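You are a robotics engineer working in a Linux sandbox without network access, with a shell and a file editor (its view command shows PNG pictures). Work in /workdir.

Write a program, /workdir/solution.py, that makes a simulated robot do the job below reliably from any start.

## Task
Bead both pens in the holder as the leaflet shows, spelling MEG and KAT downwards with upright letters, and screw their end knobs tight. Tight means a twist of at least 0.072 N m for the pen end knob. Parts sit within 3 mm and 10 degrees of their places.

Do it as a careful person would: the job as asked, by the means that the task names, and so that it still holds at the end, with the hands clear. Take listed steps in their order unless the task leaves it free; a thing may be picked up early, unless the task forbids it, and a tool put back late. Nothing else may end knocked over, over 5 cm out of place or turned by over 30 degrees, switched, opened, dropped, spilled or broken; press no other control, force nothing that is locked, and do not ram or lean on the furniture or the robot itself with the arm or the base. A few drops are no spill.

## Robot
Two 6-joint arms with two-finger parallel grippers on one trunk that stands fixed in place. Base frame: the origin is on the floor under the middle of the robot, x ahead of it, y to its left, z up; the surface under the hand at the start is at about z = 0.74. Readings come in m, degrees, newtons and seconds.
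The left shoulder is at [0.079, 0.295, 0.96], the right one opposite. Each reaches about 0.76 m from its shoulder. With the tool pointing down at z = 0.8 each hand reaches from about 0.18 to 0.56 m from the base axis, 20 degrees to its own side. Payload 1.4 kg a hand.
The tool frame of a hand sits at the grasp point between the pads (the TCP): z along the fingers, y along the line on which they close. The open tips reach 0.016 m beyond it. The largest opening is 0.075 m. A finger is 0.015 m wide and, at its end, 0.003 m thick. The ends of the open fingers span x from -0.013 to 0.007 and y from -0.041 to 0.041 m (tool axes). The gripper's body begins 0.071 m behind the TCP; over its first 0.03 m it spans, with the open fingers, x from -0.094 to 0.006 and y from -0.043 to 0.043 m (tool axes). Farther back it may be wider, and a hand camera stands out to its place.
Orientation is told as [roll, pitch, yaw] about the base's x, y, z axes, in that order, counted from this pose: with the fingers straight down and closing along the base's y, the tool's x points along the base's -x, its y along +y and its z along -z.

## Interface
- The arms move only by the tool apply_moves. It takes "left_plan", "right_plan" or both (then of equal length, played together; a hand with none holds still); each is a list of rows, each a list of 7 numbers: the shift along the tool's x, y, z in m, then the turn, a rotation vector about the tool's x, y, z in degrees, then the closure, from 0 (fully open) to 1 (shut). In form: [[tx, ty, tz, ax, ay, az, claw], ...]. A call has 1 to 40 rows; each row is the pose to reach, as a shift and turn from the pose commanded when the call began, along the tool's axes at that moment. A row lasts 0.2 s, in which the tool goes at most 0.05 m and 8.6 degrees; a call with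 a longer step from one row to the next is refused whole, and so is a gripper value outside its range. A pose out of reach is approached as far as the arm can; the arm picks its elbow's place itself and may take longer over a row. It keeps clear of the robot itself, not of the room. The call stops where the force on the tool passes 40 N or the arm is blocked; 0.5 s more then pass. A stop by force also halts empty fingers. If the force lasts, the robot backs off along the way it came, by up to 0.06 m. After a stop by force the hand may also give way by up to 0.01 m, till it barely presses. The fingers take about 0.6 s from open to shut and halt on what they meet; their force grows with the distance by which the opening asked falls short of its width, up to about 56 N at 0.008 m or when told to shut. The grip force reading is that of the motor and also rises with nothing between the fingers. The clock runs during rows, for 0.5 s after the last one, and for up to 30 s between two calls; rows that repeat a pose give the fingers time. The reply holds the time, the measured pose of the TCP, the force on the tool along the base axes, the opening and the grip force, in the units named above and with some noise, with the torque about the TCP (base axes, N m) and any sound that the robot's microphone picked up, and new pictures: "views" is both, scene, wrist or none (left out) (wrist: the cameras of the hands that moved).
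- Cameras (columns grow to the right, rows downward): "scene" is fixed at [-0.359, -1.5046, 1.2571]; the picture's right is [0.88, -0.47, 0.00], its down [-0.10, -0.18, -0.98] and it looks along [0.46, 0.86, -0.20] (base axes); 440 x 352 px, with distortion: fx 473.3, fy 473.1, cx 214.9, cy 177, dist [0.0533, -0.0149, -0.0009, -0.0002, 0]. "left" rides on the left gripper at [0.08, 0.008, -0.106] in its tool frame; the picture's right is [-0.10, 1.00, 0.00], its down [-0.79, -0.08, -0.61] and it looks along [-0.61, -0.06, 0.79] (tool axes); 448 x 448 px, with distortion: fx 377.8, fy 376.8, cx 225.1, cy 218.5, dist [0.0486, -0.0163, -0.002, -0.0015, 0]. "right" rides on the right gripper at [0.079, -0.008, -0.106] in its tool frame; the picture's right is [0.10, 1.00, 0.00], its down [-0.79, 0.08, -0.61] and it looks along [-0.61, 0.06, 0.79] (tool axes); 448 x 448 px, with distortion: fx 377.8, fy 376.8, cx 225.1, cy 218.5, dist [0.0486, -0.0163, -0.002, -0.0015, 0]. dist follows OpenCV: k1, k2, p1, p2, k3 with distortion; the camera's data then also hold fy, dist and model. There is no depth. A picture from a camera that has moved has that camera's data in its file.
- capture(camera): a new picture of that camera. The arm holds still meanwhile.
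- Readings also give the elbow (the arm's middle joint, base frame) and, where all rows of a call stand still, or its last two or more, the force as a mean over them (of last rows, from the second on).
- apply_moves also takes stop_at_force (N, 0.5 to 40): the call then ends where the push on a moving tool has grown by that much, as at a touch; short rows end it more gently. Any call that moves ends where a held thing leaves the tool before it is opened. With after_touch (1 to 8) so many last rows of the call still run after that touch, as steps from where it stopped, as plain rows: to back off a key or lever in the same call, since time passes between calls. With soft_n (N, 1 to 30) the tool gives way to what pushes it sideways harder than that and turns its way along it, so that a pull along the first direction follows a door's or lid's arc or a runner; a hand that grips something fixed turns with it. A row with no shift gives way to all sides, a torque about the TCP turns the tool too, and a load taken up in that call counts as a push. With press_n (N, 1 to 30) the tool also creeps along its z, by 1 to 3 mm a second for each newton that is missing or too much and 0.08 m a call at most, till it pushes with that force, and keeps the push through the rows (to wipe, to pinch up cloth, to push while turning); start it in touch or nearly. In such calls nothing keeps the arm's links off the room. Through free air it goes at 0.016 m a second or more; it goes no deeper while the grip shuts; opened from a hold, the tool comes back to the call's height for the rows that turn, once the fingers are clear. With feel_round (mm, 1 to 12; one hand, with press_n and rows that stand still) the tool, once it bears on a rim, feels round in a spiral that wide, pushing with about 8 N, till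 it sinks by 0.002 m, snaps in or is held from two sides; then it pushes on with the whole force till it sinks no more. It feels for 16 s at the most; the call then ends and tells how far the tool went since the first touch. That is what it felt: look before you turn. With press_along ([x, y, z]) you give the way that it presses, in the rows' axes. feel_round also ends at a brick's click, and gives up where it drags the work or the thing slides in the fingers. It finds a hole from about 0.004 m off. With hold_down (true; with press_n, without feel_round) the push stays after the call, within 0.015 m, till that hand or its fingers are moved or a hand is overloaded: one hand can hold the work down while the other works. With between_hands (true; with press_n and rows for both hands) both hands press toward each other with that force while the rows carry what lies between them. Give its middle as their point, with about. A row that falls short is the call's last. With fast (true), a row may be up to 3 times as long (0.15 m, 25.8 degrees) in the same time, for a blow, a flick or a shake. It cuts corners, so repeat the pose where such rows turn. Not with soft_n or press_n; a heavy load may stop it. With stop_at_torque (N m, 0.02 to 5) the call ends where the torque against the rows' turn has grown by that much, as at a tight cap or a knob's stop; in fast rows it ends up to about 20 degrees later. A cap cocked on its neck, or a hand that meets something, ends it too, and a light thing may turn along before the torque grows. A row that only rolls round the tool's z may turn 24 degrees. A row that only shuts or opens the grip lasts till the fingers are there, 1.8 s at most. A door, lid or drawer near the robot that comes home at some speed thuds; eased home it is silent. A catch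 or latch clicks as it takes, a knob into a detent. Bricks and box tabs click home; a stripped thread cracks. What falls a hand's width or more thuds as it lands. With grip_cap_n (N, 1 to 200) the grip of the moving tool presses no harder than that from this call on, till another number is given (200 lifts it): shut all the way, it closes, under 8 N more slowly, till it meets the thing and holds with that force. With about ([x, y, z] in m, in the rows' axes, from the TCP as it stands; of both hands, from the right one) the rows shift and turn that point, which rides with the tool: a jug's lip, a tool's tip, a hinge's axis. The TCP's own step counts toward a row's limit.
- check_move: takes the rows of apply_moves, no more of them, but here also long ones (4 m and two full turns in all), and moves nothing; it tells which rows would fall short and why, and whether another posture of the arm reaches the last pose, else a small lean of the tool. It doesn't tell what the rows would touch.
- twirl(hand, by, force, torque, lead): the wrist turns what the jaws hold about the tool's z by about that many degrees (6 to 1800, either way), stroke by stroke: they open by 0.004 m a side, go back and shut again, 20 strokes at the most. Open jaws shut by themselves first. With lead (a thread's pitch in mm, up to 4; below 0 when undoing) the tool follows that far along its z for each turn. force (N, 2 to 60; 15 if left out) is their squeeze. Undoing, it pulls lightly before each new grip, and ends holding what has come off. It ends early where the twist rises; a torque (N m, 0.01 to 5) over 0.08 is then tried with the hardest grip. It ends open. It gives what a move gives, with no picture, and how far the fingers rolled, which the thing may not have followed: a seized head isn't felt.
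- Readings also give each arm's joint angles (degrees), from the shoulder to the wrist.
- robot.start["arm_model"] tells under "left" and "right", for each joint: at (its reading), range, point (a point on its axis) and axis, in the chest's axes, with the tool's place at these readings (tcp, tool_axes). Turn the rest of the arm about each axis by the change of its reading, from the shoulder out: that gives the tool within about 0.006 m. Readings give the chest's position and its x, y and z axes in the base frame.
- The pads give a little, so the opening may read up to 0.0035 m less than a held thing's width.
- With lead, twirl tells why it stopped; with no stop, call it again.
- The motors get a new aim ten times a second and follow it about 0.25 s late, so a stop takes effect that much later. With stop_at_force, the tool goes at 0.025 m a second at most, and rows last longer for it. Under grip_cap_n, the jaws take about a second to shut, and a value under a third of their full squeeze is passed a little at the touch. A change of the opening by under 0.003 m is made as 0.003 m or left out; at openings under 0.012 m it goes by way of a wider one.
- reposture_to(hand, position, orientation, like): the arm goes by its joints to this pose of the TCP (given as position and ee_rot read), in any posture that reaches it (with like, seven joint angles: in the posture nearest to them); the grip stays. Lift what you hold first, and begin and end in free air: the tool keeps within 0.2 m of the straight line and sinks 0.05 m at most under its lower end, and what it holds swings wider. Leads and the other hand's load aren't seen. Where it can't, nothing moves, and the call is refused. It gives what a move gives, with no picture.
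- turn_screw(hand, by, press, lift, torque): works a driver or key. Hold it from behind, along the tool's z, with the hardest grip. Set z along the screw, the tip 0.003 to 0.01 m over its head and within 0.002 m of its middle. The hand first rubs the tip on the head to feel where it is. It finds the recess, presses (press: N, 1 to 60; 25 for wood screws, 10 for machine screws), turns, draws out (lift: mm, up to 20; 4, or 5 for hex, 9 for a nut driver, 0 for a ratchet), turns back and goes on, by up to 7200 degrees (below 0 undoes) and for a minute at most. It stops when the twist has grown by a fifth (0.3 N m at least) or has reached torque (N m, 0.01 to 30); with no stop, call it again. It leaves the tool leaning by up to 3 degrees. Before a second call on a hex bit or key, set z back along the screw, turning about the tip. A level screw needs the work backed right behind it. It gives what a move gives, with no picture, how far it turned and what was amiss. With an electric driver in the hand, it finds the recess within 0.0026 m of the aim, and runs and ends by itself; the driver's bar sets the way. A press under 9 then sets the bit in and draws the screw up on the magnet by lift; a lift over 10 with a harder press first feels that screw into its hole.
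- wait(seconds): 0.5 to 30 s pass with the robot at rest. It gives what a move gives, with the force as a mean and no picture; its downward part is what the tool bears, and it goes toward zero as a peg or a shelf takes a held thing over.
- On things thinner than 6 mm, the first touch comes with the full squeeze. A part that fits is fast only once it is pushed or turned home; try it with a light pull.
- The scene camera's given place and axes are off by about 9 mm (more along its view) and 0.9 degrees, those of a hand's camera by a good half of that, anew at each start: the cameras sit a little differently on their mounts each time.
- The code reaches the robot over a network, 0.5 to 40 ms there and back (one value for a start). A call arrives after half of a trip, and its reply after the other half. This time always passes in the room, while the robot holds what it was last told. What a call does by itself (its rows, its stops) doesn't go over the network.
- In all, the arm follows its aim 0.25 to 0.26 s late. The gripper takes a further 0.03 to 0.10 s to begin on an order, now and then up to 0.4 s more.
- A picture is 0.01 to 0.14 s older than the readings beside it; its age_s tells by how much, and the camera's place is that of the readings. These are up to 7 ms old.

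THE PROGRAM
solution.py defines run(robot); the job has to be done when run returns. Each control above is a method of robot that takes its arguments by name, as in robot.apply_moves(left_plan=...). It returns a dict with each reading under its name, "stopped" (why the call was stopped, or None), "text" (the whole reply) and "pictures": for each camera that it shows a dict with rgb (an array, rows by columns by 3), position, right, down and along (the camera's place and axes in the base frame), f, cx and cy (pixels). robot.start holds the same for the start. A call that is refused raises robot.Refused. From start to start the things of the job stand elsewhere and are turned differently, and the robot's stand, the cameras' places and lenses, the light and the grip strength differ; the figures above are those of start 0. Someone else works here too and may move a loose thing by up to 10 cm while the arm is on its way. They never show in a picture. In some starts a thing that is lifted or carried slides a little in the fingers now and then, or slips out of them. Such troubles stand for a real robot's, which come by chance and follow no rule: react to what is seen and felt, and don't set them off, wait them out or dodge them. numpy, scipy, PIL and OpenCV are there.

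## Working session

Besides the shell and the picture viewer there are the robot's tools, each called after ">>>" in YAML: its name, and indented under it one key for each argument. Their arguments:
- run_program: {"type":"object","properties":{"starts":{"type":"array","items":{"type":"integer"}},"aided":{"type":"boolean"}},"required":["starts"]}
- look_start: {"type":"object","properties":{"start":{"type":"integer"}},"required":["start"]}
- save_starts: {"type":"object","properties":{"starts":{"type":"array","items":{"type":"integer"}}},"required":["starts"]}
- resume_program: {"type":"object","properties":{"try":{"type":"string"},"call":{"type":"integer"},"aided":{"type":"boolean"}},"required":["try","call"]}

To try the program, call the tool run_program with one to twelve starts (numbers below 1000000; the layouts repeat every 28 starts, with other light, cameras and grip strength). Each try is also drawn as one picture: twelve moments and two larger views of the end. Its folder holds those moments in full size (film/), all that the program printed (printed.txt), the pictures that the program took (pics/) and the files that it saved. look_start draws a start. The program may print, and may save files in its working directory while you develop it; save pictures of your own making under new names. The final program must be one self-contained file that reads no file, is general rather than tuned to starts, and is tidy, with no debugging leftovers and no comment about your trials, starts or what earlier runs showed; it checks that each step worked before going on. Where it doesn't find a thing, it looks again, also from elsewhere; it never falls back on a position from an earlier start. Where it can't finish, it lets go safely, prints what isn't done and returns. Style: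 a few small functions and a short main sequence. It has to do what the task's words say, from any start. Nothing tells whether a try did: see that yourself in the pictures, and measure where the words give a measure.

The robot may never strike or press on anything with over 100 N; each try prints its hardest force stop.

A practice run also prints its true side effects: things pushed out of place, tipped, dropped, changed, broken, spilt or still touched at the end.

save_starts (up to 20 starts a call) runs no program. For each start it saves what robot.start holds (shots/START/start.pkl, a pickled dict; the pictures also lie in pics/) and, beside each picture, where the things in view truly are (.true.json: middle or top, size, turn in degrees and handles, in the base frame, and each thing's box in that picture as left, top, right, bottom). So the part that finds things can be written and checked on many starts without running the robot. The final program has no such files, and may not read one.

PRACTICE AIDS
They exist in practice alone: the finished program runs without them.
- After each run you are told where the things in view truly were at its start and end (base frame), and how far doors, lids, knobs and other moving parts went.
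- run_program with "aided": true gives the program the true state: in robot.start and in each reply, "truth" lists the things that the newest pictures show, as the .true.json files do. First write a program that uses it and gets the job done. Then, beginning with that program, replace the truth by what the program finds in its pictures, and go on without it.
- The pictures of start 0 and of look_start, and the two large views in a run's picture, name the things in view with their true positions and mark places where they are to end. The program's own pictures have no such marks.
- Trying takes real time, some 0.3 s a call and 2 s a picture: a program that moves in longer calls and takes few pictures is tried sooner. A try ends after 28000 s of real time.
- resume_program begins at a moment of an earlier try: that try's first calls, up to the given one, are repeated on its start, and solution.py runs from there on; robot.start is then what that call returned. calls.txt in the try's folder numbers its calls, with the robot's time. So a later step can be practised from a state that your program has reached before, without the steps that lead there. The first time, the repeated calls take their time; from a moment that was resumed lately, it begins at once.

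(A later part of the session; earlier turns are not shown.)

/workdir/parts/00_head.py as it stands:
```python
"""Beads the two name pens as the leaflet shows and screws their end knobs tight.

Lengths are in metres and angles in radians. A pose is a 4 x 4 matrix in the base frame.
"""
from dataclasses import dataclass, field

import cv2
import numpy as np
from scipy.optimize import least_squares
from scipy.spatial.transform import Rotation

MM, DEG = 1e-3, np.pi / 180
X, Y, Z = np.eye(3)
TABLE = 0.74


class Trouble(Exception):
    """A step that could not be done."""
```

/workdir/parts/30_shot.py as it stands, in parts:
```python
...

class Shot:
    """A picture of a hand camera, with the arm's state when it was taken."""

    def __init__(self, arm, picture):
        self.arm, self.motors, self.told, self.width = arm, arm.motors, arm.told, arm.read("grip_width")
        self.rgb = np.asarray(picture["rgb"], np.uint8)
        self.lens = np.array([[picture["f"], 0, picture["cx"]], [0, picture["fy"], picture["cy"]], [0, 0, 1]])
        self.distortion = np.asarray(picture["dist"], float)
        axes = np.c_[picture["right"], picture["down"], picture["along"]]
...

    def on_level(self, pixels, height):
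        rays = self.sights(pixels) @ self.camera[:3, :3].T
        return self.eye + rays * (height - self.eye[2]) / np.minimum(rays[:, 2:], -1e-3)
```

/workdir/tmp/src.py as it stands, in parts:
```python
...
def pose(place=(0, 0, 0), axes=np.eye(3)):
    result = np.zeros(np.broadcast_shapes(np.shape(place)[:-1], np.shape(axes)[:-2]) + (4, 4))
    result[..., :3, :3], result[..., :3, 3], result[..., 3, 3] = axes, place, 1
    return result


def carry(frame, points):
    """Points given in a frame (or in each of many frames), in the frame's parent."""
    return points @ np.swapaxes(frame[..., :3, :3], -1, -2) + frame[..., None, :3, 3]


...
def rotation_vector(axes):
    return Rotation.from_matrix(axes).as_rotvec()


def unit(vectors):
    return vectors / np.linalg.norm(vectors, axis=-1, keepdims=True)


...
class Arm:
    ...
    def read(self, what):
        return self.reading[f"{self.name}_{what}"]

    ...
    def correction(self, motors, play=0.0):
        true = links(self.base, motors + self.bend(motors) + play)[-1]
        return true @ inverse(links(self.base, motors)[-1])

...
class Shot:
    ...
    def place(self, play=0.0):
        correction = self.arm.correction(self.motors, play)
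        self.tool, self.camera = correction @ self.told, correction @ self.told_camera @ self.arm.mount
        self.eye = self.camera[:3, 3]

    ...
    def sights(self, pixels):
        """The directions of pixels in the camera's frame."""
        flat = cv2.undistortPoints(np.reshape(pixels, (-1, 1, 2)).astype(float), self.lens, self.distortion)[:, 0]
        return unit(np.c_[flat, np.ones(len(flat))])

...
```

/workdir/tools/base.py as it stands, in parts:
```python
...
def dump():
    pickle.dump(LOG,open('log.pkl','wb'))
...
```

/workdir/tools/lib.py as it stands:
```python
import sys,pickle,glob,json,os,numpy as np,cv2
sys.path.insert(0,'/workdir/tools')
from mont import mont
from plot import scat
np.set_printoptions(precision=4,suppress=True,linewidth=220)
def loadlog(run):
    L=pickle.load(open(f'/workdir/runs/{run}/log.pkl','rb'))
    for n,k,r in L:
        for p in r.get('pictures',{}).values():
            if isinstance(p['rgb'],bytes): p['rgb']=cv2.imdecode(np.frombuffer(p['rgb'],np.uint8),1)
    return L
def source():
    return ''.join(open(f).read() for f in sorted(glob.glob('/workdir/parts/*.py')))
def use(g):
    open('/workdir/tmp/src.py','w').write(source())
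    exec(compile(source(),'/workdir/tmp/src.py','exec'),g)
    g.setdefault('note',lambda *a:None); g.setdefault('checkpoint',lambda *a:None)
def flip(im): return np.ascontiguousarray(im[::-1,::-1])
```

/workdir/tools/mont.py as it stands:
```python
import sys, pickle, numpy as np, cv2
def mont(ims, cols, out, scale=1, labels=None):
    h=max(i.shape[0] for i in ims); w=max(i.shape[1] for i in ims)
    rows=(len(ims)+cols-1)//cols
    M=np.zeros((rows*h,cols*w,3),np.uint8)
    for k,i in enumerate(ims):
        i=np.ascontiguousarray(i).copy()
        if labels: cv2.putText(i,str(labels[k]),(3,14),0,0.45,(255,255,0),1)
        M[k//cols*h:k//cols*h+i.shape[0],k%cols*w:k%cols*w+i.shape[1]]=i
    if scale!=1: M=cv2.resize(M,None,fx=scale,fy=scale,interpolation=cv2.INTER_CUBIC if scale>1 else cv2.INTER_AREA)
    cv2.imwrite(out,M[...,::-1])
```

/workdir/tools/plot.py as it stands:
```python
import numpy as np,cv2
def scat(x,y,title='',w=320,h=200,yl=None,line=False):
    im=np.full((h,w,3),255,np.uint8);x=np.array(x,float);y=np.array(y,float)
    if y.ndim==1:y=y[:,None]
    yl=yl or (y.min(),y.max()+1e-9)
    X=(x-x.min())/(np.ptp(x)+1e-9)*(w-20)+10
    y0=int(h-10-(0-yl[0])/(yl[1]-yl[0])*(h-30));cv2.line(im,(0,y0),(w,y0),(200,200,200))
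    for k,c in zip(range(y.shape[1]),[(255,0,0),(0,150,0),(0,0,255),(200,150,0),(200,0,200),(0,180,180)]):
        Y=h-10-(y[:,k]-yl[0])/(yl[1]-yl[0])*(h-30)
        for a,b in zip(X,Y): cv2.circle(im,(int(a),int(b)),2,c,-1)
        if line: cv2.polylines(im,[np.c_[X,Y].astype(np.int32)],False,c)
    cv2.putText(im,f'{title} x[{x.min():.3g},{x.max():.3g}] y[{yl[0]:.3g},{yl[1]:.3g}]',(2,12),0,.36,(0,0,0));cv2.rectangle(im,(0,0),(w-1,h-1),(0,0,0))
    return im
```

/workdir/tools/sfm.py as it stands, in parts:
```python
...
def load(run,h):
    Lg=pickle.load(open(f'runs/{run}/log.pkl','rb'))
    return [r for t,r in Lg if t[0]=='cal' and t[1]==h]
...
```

View /workdir/tmp/a.png

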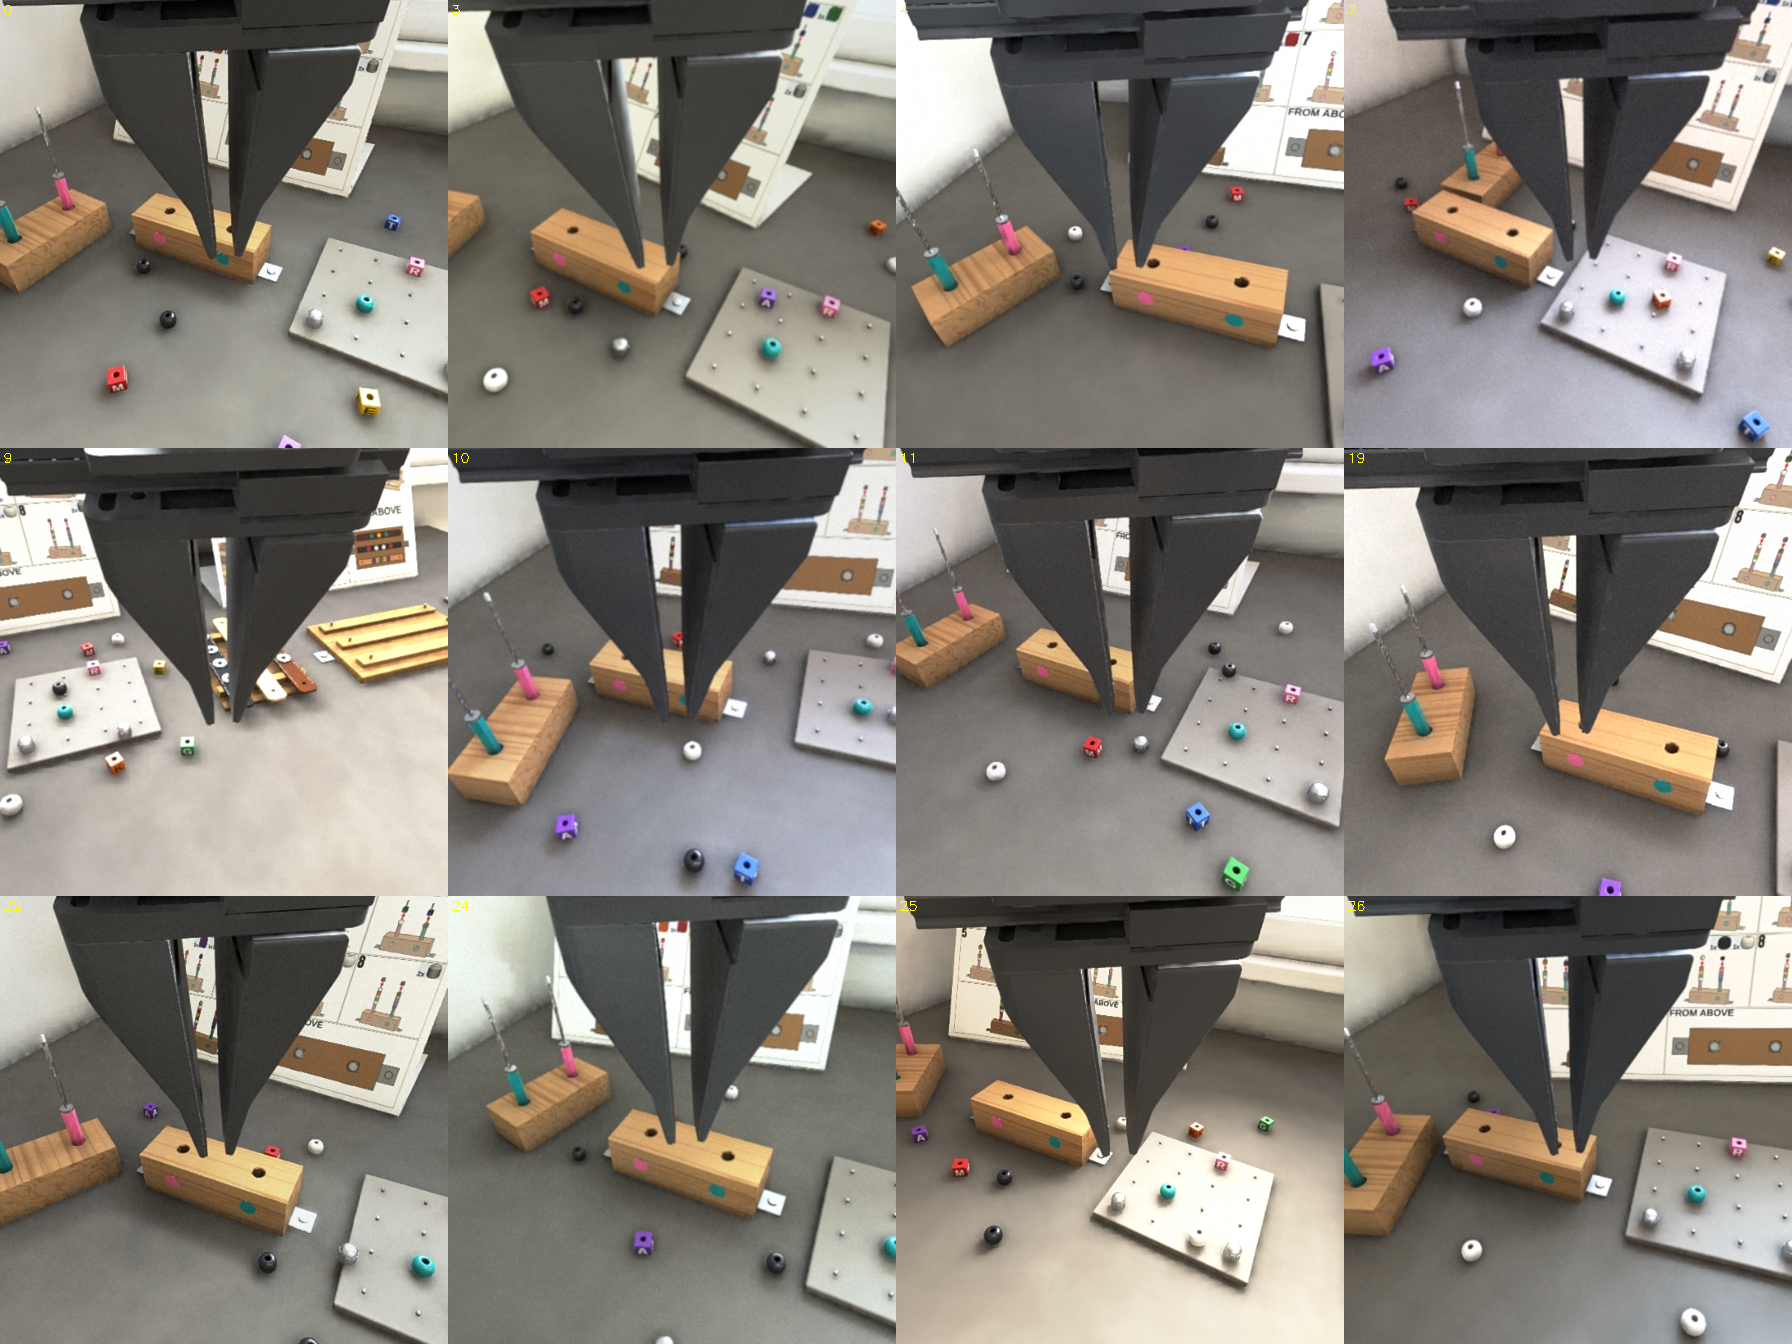

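```bash
cd /workdir && cat > parts/40_calibrate.py <<'E'
# ---------------------------------------------------------------- calibration

ARM_DOUBT = np.r_[[3 * DEG] * 6, [0.01] * 6, [4 * MM] * 3, [0.4 * DEG] * 3]
PLAY = 0.08 * DEG
PIXEL = 1 / 380


def softened(errors):
    """Errors, counted in their spreads, with the large ones tamed."""
    return np.sign(errors) * np.sqrt(2 * np.log1p(errors ** 2 / 2))


def shared_sights(shots):
    """Features seen in two shots: the shots' numbers, the two sights, and whether the pair agrees on it."""
    sift = cv2.SIFT_create(contrastThreshold=0.02, enable_precise_upscale=True)
    features = []
    for shot in shots:
        points, looks = sift.detectAndCompute(cv2.cvtColor(shot.rgb, cv2.COLOR_RGB2GRAY), None)
        small = np.array([point.size < 9 for point in points])
        features.append((shot.sights(cv2.KeyPoint_convert(points)[small]), looks[small]))
    found = []
    for i, j in combinations(range(len(shots)), 2):
        nearest = cv2.BFMatcher().knnMatch(features[i][1], features[j][1], k=2)
        pairs = np.array([(a.queryIdx, a.trainIdx) for a, b in nearest if a.distance < 0.75 * b.distance], int)
        a, b = features[i][0][pairs.reshape(-1, 2)[:, 0]], features[j][0][pairs.reshape(-1, 2)[:, 1]]
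        plausible = np.abs(ray_gaps(shots[i].camera, a, shots[j].camera, b)) < 0.1
        plausible &= np.linalg.norm(a - b, axis=1) > 5 * PIXEL
        a, b = a[plausible], b[plausible]
        if len(a) >= 15:
            _, agreed = cv2.findEssentialMat(a[:, :2] / a[:, 2:], b[:, :2] / b[:, 2:], np.eye(3), threshold=0.8 * PIXEL)
            if agreed is not None and agreed.sum() >= 12:
                found.append((np.full(len(a), i), a, np.full(len(a), j), b, agreed[:, 0] > 0))
    if len(found) < len(shots):
        raise Trouble("the pictures have too little in common to calibrate the arms")
    return [np.concatenate(column) for column in zip(*found)]


def ray_gaps(cameras_a, sights_a, cameras_b, sights_b):
    """The angles by which pairs of rays miss each other."""
    a = (cameras_a[..., :3, :3] @ sights_a[..., None])[..., 0]
    b = (cameras_b[..., :3, :3] @ sights_b[..., None])[..., 0]
    line = unit(cameras_b[..., :3, 3] - cameras_a[..., :3, 3])
    across_a, across_b = np.cross(line, a), np.cross(line, b)
    return (across_a * b).sum(-1) / np.sqrt((across_a ** 2 + across_b ** 2).sum(-1))


def calibrate(arms, shots):
    """Finds the joints' offsets and sag and the cameras' mounts with which all shots show one room."""
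    i, a, j, b, agreed = shared_sights(shots)
    motors, told = np.array([shot.motors for shot in shots]), np.array([shot.told_camera for shot in shots])
    owners = [np.array([shot.arm is arm for shot in shots]) for arm in arms]

    def cameras(errors):
        plays, result = errors[len(arms) * 18:].reshape(-1, 6) * PLAY, told.copy()
        for arm, own, values in zip(arms, owners, errors[:len(arms) * 18].reshape(-1, 18) * ARM_DOUBT):
            arm.offsets, arm.sag = values[:6], values[6:12]
            arm.mount = pose(values[12:15], Rotation.from_rotvec(values[15:]).as_matrix())
            result[own] = arm.correction(motors[own], plays[own]) @ told[own] @ arm.mount
        return result

    def gaps(errors, used):
        placed = cameras(errors)
        return ray_gaps(placed[i[used]], a[used], placed[j[used]], b[used]) / PIXEL

    errors, used = np.zeros(len(arms) * 18 + len(shots) * 6), agreed
    for spread in (4.0, 1.0, 0.4):
        errors = least_squares(lambda e: np.r_[softened(gaps(e, used) / spread), e], errors, max_nfev=6).x
        used = np.abs(gaps(errors, slice(None))) < 3 * spread
    for shot, play in zip(shots, errors[len(arms) * 18:].reshape(-1, 6) * PLAY):
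        shot.place(play)
    note('calibration', used.sum(), len(used), np.median(np.abs(gaps(errors, used))).round(3), 'play', errors[36:].std().round(2))
    for arm in arms: note(arm.name, arm.offsets / DEG, arm.sag, arm.mount[:3, 3] / MM, rotation_vector(arm.mount[:3, :3]) / DEG)


E
sed -i 's/^from dataclasses import dataclass, field/from dataclasses import dataclass, field\nfrom itertools import combinations, product/' parts/00_head.py
cat >> tools/lib.py <<'E'
class FakeRobot:
    def __init__(s,start): s.start=start
def survey_of(run,g):
    """arms, shots, truth of a recorded run"""
    L=loadlog(run);rb=FakeRobot(L[0][2]);arms=[g['Arm'](rb,'left'),g['Arm'](rb,'right')];shots=[];truth={}
    for n,k,r in L:
        for t in r.get('truth',[]): truth[(t['name'],tuple(np.round(t['centre'],2)))]=t
        if n=='start': continue
        for a in arms:
            if a.name in r.get('pictures',{}): a.reading=r;shots.append(g['Shot'](a,r['pictures'][a.name]))
    return arms,shots,list(truth.values())
S12=[0,3,4,7,9,10,11,19,22,24,25,26]
E
cat > tools/t8.py <<'E'
from lib import *
import time
note=print
use(globals())
for s in map(int,sys.argv[1:]):
    arms,shots,truth=survey_of(f'010_start{s}',globals());t=time.time()
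    calibrate(arms,shots);print(s,time.time()-t)
    for a in arms: a.robot=a.reading=None
    pickle.dump((arms,shots,truth),open(f'tmp/cal_{s}.pkl','wb'))
E
export OMP_NUM_THREADS=1 OPENBLAS_NUM_THREADS=1; (python3 tools/t8.py 0 3 4 7 9 10 > tmp/o1 &  python3 tools/t8.py 11 19 22 24 25 26 > tmp/o2; wait); cat tmp/o1 tmp/o2
```

```text
calibration 1650 3718 0.141 play 0.68
left [-0.0783 -0.1205 -0.8228 -0.4912  1.3411  1.9786] [-0.      0.0288  0.0008 -0.0063  0.0023 -0.0004] [-0.4463 -1.1443 -3.5554] [0.3638 0.3377 0.2292]
right [-0.0071  0.2627  0.0319 -0.8323  0.1516 -0.7613] [ 0.      0.0127  0.0068 -0.0003  0.0037 -0.0003] [-1.3888  2.7058 -8.2064] [-0.1662  0.1326  0.16  ]
0 11.766650915145874
calibration 2114 5015 0.183 play 1.1
left [-1.1496  1.5004 -2.4527 -3.0363  0.488   2.1936] [ 0.      0.0027  0.006  -0.0104  0.0062 -0.0006] [-3.5603  0.0316 -3.4952] [-0.2599  0.0575  0.0476]
right [-1.9535  0.5426  1.6694 -2.2193  1.1918 -0.6493] [-0.     -0.0069  0.0096  0.001  -0.0017  0.0001] [ -4.9677   0.1509 -15.4244] [-0.928   0.2524  0.3476]
3 12.888311862945557
calibration 1432 3207 0.148 play 0.82
left [ 0.8264  0.4245 -0.926   4.0133  2.0051 -1.0192] [ 0.      0.0097  0.0123  0.0221 -0.0008  0.0007] [ 1.3187 -1.1187 -2.4099] [-0.1626  0.3749  0.2903]
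right [ 1.271   0.6282 -0.8966 -0.9516  0.6885  1.4611] [-0.      0.0107  0.0016 -0.004   0.0041 -0.0001] [-4.666  -0.1229  3.2416] [-0.0895  0.3042  0.3348]
4 9.405121564865112
calibration 2613 6652 0.191 play 1.55
left [-2.2325 -1.6573 -2.3191 -1.0911 -0.6113  1.1266] [ 0.      0.0325  0.0189 -0.0015  0.0078 -0.0007] [ 7.9916  2.3874 -8.8542] [-0.0762  0.4517  0.0647]
right [-2.3127 -1.9625  1.2119  1.3209 -1.0162 -0.841 ] [ 0.      0.0163  0.0012  0.0191  0.0064 -0.0003] [ 2.6144 -2.1856  0.3697] [-1.0946  0.1276  0.0709]
7 17.4944007396698
calibration 1555 2686 0.152 play 0.63
left [-1.3575  0.053  -0.6675 -1.7302  2.462   0.3139] [ 0.      0.0169  0.0053  0.0046  0.0019 -0.0001] [ 1.2655  3.2288 -0.9843] [ 0.4382 -0.3422 -0.2981]
right [-0.7188  1.1262 -1.5328  0.6213 -0.0881 -2.414 ] [-0.      0.0099 -0.0005  0.0079  0.0038 -0.    ] [-5.1464  4.1816 -2.864 ] [ 0.0713 -0.3183 -0.0457]
9 9.680241107940674
calibration 2121 5542 0.188 play 1.24
left [ 1.0861 -0.0895 -3.2132  4.8911 -0.4364 -1.7652] [-0.      0.0075  0.0209  0.0178 -0.0053  0.0002] [-1.2479 -0.5236  1.0908] [-0.9348  0.7176  0.6196]
right [ 1.5834 -2.135  -1.7372  1.0553 -1.4842 -2.1136] [-0.      0.0366  0.0013 -0.0098  0.0038 -0.0004] [ 1.4404  3.0524 -1.6827] [-0.4566 -0.1386 -0.1291]
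10 14.50016450881958
calibration 1567 3607 0.163 play 0.63
left [ 0.531   0.05   -2.2141  3.7976 -0.0499  3.1846] [-0.      0.0097  0.0141  0.0158  0.0027  0.    ] [ 1.0893  0.9416 -0.4263] [-0.2663  0.4012  0.2024]
right [ 0.7197  0.0721 -2.0022  2.6917 -1.3617  0.8724] [ 0.      0.0145  0.0029 -0.0029  0.0027 -0.0003] [-2.1379  3.1285 -6.8354] [-0.0916  0.2476  0.2268]
11 12.767701387405396
calibration 1552 4249 0.181 play 1.19
left [-0.1788 -0.2255  0.5209  0.4118  1.6844 -0.7308] [-0.      0.0146  0.0072 -0.01   -0.0024 -0.0006] [ 0.168   7.1624 -1.3262] [-0.5835  0.6265  0.5025]
right [-0.008  -0.43    1.6966 -1.5693  0.7465 -0.4219] [-0.      0.0119 -0.0008 -0.0254 -0.0056 -0.0001] [ 2.6075 -1.5755 -4.0814] [-0.9606 -0.6114 -0.5466]
19 13.711867570877075
calibration 1671 3858 0.174 play 1.15
left [-0.98   -0.3535 -2.7546  2.0364  1.1004  0.8845] [ 0.      0.0259  0.0006  0.0038  0.0063 -0.0002] [-3.3072  0.3544  3.8468] [-0.0411  0.0208  0.072 ]
right [-1.0106  1.0199 -1.733   2.3932  0.4691 -0.0219] [ 0.      0.0061  0.0073 -0.0191 -0.0025 -0.0002] [ -2.5718  -0.8812 -10.2691] [-1.1624 -0.3631 -0.2278]
22 13.111339330673218
calibration 2466 5908 0.188 play 0.95
left [ 0.36    0.0082 -1.1552  2.008  -0.8236  0.5282] [-0.      0.0188  0.0096  0.0148  0.0017 -0.    ] [ 4.7246 -6.8026  2.623 ] [0.0206 0.4739 0.229 ]
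right [-0.2924 -0.3429 -0.8524  2.5155 -0.4993 -1.9027] [-0.      0.017   0.0016  0.0149  0.0063  0.0002] [-2.2375  1.3566 -6.2502] [0.0603 0.5033 0.4941]
24 13.905638456344604
calibration 1620 3289 0.138 play 1.05
left [-2.3253 -0.7442  0.1797 -5.5146  0.3353 -0.6427] [-0.      0.0171  0.0131  0.0167  0.0113 -0.0003] [-1.8227 -3.3587 -3.8942] [0.1132 0.5185 0.4432]
right [-1.8778 -0.0481  0.4602 -0.9976 -2.049   2.1388] [ 0.      0.0163  0.0014  0.0097  0.006  -0.0002] [ 1.5221  3.1605 -2.191 ] [-0.3157  0.0918 -0.0407]
25 10.139792442321777
calibration 1944 4708 0.212 play 1.09
left [ 0.7607  0.9504  1.6974 -2.2972 -0.6658 -3.924 ] [0.     0.001  0.0103 0.0042 0.0011 0.0007] [-2.302  -6.3856 -8.5631] [-0.4826  0.5661  0.5943]
right [ 0.6154  0.7997 -1.3278  0.0993 -0.1389 -1.0318] [ 0.      0.0206  0.004  -0.005   0.0016 -0.0001] [-1.1686  4.5105 -8.7418] [0.2236 0.1054 0.1387]
26 12.904789447784424
```

```bash
cd /workdir && ls runs/007_start2/pics runs/005_start2/pics | grep png | tr '\n' ' '; python3 - <<'E'
import sys;sys.path.insert(0,'/workdir/tools')
from lib import *
fs=sorted(glob.glob('runs/007_start2/pics/*left.png'))[1:]+sorted(glob.glob('runs/007_start2/pics/*right.png'))[1:]
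mont([flip(cv2.imread(f)[...,::-1]) for f in fs][:12],4,'tmp/a.png',labels=[f[-13:] for f in fs])
E
```

```text
000_left.png 000_right.png 000_scene.png 001_right.png 003_right.png 004_right.png 006_right.png 007_right.png 008_right.png 009_right.png 012_right.png 013_right.png 014_right.png 021_left.png 022_left.png 023_left.png 025_left.png 027_left.png 028_left.png 029_left.png 000_left.png 000_right.png 000_scene.png 002_left.png 003_left.png 006_left.png 009_left.png 012_left.png 017_right.png 017_scene.png 019_right.png 019_scene.png 025_left.png 025_scene.png 
```

View /workdir/tmp/a.png

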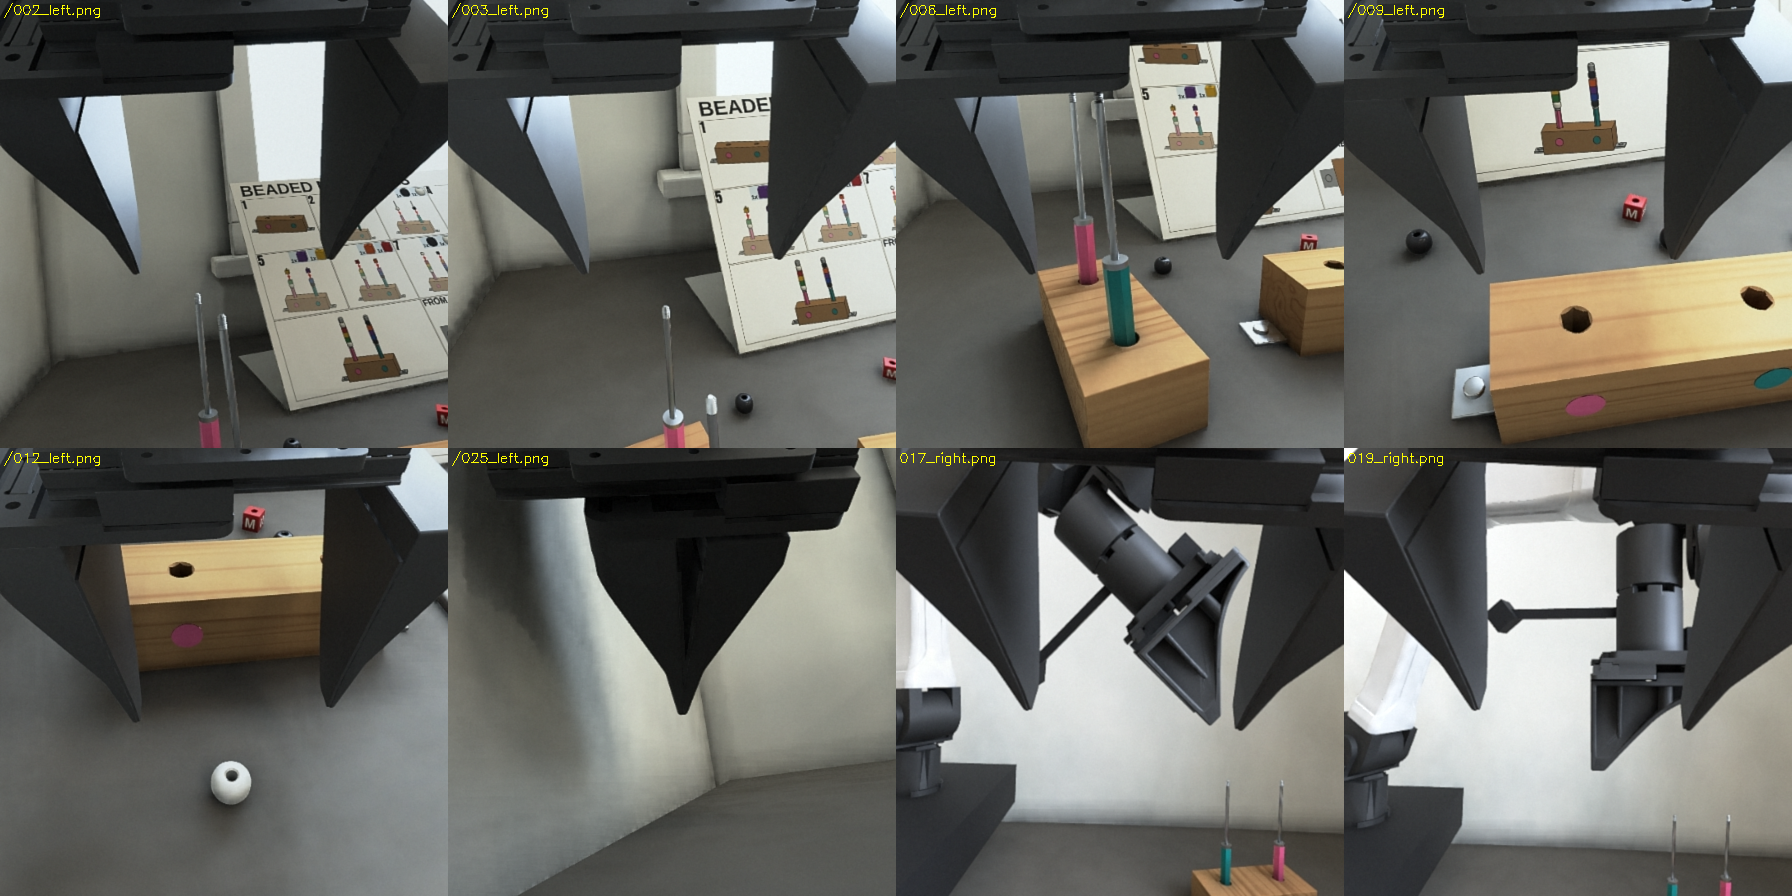

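```bash
cd /workdir && cat > parts/32_shapes.py <<'E'
# ---------------------------------------------------------------- shapes, as lists of convex parts

def ring(radius, height=0.0, corners=24):
    angles = np.arange(corners) * 2 * np.pi / corners
    return np.c_[radius * np.cos(angles), radius * np.sin(angles), np.full(corners, height)]


def lathed(*profile, corners=24):
    return np.vstack([ring(radius, height, corners) for radius, height in profile])


def block(length, width, low, high):
    return np.array(list(product((-length / 2, length / 2), (-width / 2, width / 2), (low, high))))


def in_mm(*parts):
    return [part * MM for part in parts]


BEAD_HOLE = ring(2.75, 7)
CUBE = in_mm(block(14, 14, -7, 7), block(14, 14, 7, 7), BEAD_HOLE)
ROUND = in_mm(lathed(*[(np.sqrt(8.5 ** 2 - z ** 2), z) for z in np.linspace(-7, 7, 9)]), BEAD_HOLE)
KNOB = in_mm(lathed((7, -8), (7, 3), (6, 5.5), (3.5, 7.3), (0, 8)))


E
cat > parts/35_fit.py <<'E'
# ---------------------------------------------------------------- fitting shapes to edges

def outline(shot, parts, frame, most=90):
    """Points along the outlines of a shape's parts, in its own frame, and the normals there in the picture."""
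    points, normals = [], []
    for part in parts:
        pixels = shot.pixels(carry(frame, part))
        corners = cv2.convexHull(pixels.astype(np.float32), returnPoints=False)[:, 0]
        corners = np.r_[corners, corners[0]]
        sides = np.diff(pixels[corners], axis=0)
        way = np.r_[0, np.cumsum(np.linalg.norm(sides, axis=1))]
        stops = np.linspace(0, way[-1], int(np.clip(way[-1] / 1.5, 8, most)), endpoint=False)
        points.append(np.stack([np.interp(stops, way, column) for column in part[corners].T], -1))
        normals.append(unit(sides[np.searchsorted(way, stops, "right") - 1] @ [[0, -1], [1, 0]]))
    points, normals = np.vstack(points), np.vstack(normals)
    seen = shot.sees(carry(frame, points))
    return points[seen], normals[seen]


def shifted(frame, changes):
    """A pose shifted along the base's axes and turned about its own origin."""
    return pose(frame[:3, 3] + changes[..., :3], Rotation.from_rotvec(changes[..., 3:]).as_matrix() @ frame[:3, :3])


def fit(shots, parts, frame, doubt, rounds=8, tries=160, most=90):
    """The pose near a guess that lays a shape's outlines on the edges in the shots, and their mean strength.

    doubt: the spread of the guess, as six numbers or as rows of shift and turn that are independent.
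    """
    doubt = np.diag(doubt) if np.ndim(doubt) == 1 else np.asarray(doubt)
    random = np.random.default_rng(0)
    mean, spread, strength = np.zeros(len(doubt)), np.eye(len(doubt)), 0.0
    for _ in range(rounds):
        steps = mean + np.r_[0 * mean[None], random.standard_normal((tries, len(doubt)))] @ spread.T
        frames, scores, count = shifted(frame, steps @ doubt), -0.5 * (steps ** 2).sum(1), 0
        for shot in shots:
            points, normals = outline(shot, parts, frames[0], most)
            if len(points):
                scores = scores + shot.edges(shot.pixels(carry(frames, points)), normals).sum(1)
                count += len(points)
        best = steps[np.argsort(-scores)[:tries // 10]]
        weights = np.linspace(2, 0, len(best)) / len(best)
        away = best - weights @ best
        spread = np.linalg.cholesky(away.T @ (away * weights[:, None]) * 1.3 + 0.08 * spread @ spread.T)
        mean, strength = weights @ best, scores.max() / max(count, 1)
    return shifted(frame, mean @ doubt), strength


def upright(across, up=0.0, yaw=0.0, lean=0.0):
    """The doubt about a standing thing's pose."""
    return np.array([across, across, up, lean, lean, yaw])


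E
python3 - <<'E'
s=open('/workdir/parts/30_shot.py').read()
s=s.replace('''    def on_level(self''','''    @cached_property
    def lab(self):
        return cv2.cvtColor(self.rgb.astype(np.float32) / 255, cv2.COLOR_RGB2Lab)

    @cached_property
    def slopes(self):
        smooth = cv2.GaussianBlur(self.lab, (0, 0), 0.7)
        dx, dy = cv2.Scharr(smooth, -1, 1, 0) / 32, cv2.Scharr(smooth, -1, 0, 1) / 32
        return np.dstack([(dx * dx).sum(2), 2 * (dx * dy).sum(2), (dy * dy).sum(2)])

    def edges(self, pixels, normals):
        """How strong the edges across the normals are at some pixels."""
        x, y = normals.T
        energy = (sample(self.slopes, pixels) * np.c_[x * x, x * y, y * y]).sum(-1)
        return 0.5 * np.log1p(np.maximum(energy, 0) / 4)

    @cached_property
    def clear(self):
        """Where the picture is free of the gripper."""
        mask = np.ones(self.rgb.shape[:2], np.uint8)
        for part in gripper_parts(self.width):
            hull = cv2.convexHull(self.pixels(carry(self.tool, part)).astype(np.float32))
            cv2.fillConvexPoly(mask, np.round(hull).astype(np.int32), 0)
        return cv2.erode(mask, np.ones((9, 9), np.uint8), borderValue=0)

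    def sees(self, points):
        return sample(self.clear, self.pixels(points)) > 0

    def on_level(self''')
s=s.replace('''class Shot:''','''def sample(picture, pixels):
    pixels = np.asarray(pixels, np.float32)
    values = cv2.remap(picture, pixels.reshape(-1, pixels.shape[-2], 2), None, cv2.INTER_LINEAR)
    return values.reshape(pixels.shape[:-1] + picture.shape[2:])


class Shot:''')
open('/workdir/parts/30_shot.py','w').write(s)
s=open('/workdir/parts/00_head.py').read()
s=s.replace('from itertools','from functools import cached_property\nfrom itertools')
open('/workdir/parts/00_head.py','w').write(s)
E
cat >> parts/32_shapes.py <<'E'
FINGER = np.array([[6, 0, 16], [6, 3, 16], [-5, 0, 16], [-5, 3, 16], [6, 0, -60], [6, 30, -50], [-70, 0, -60], [-70, 20, -60]]) * MM
PALM = np.array(list(product((-94, 6), (-48, 48), (-101, -58)))) * MM


def gripper_parts(width):
    finger = FINGER + width / 2 * Y
    return [finger, finger * [1, -1, 1], PALM]


E
cat > tools/t9.py <<'E'
from lib import *
use(globals())
ims=[]
for s in [0,7,9,22]:
    arms,shots,truth=pickle.load(open(f'tmp/cal_{s}.pkl','rb'))
    for sh in [shots[6],shots[16]]:
        im=sh.rgb.copy()
        for part in gripper_parts(sh.width):
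            hull=cv2.convexHull(sh.pixels(carry(sh.tool,part)).astype(np.float32))
            cv2.polylines(im,[np.round(hull*16).astype(np.int32)],True,(0,255,0),1,cv2.LINE_AA,4)
        for t in truth:
            if 'bead' in t['name'] or 'knob' in t['name']:
                p=sh.pixels(np.array(t['centre']));cv2.circle(im,tuple(np.round(p*16).astype(int)),24,(255,0,0),-1,cv2.LINE_AA,4)
        ims.append(flip(im))
mont(ims,4,'tmp/a.png')
E
python3 tools/t9.py
```

```text
(no output)
```

View /workdir/tmp/a.png

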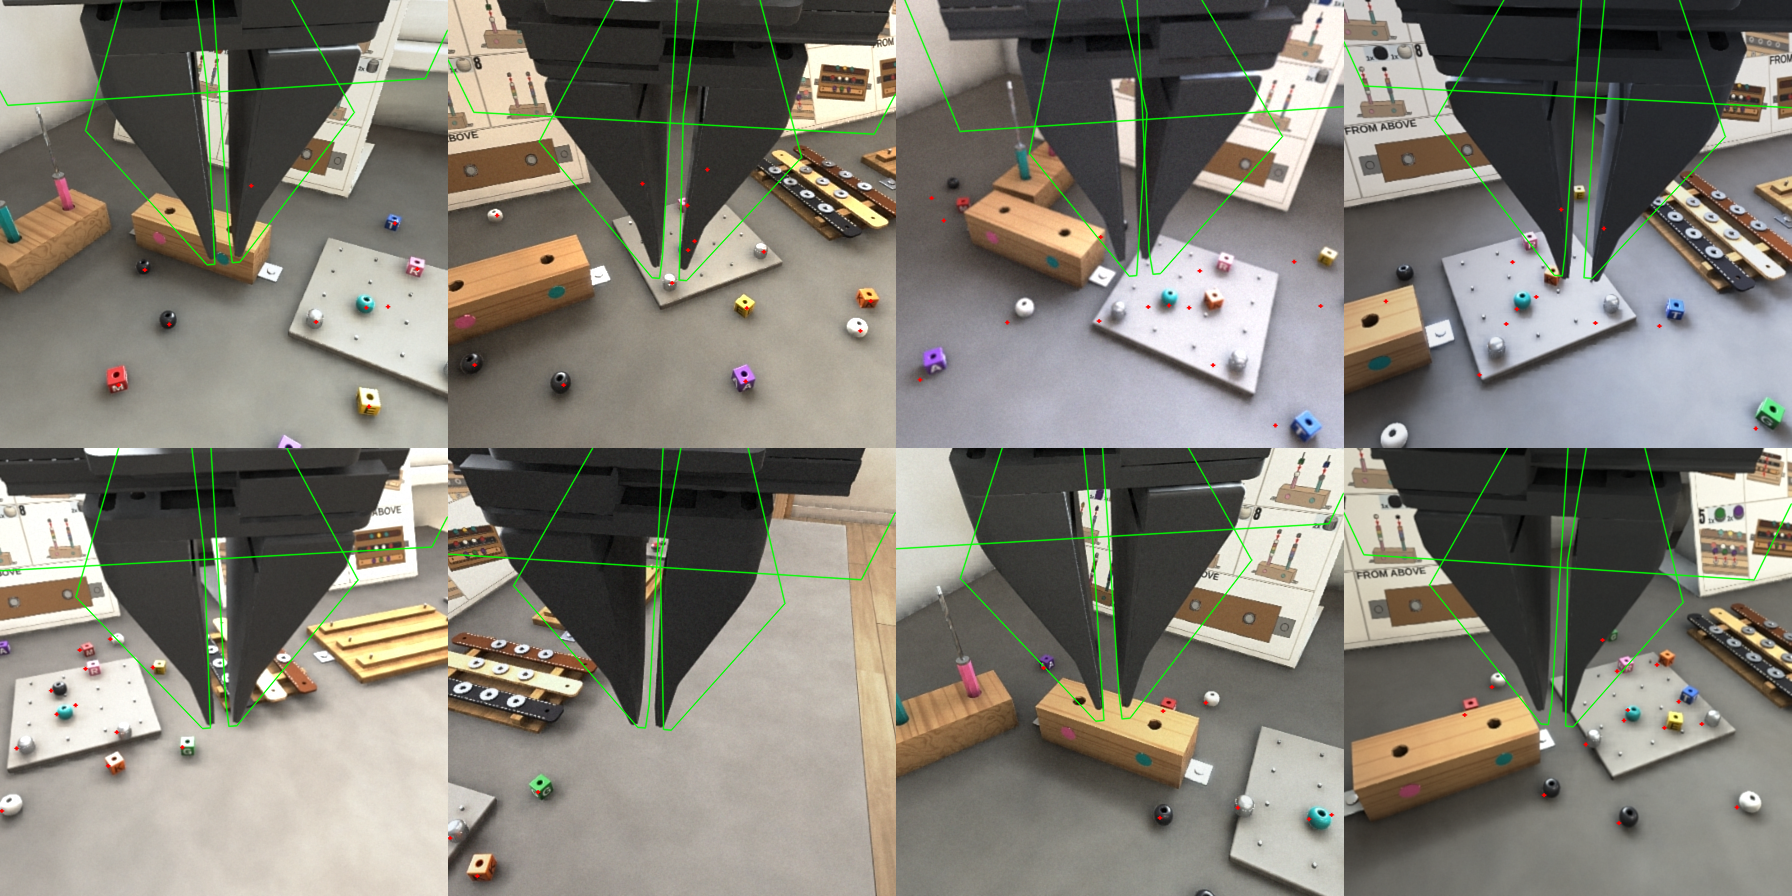

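```bash
cd /workdir && cat > tools/t10.py <<'E'
from lib import *
L=loadlog('009_start1')
P=[(h,r) for n,k,r in L[1:] for h in r.get('pictures',{})]
print([(i,h,r[h+'_grip_width']) for i,(h,r) in enumerate(P)][20:])
def up(im):
    return (255*(im/255.)**.55).astype(np.uint8)
mont([up(flip(P[i][1]['pictures'][P[i][0]]['rgb']))[:330] for i in [22,23,24,25,26,29]],2,'tmp/a.png',scale=2,labels=[22,23,24,25,26,29])
E
python3 tools/t10.py
```

```text
[(20, 'right', 0.0083), (21, 'right', 0.0083), (22, 'left', 0.0751), (23, 'left', 0.05), (24, 'left', 0.025), (25, 'left', 0.0079), (26, 'right', 0.0747), (27, 'right', 0.0497), (28, 'right', 0.0247), (29, 'right', 0.0074), (30, 'right', 0.0745), (31, 'right', 0.0745), (32, 'right', 0.0745), (33, 'right', 0.0745), (34, 'right', 0.0745)]
```

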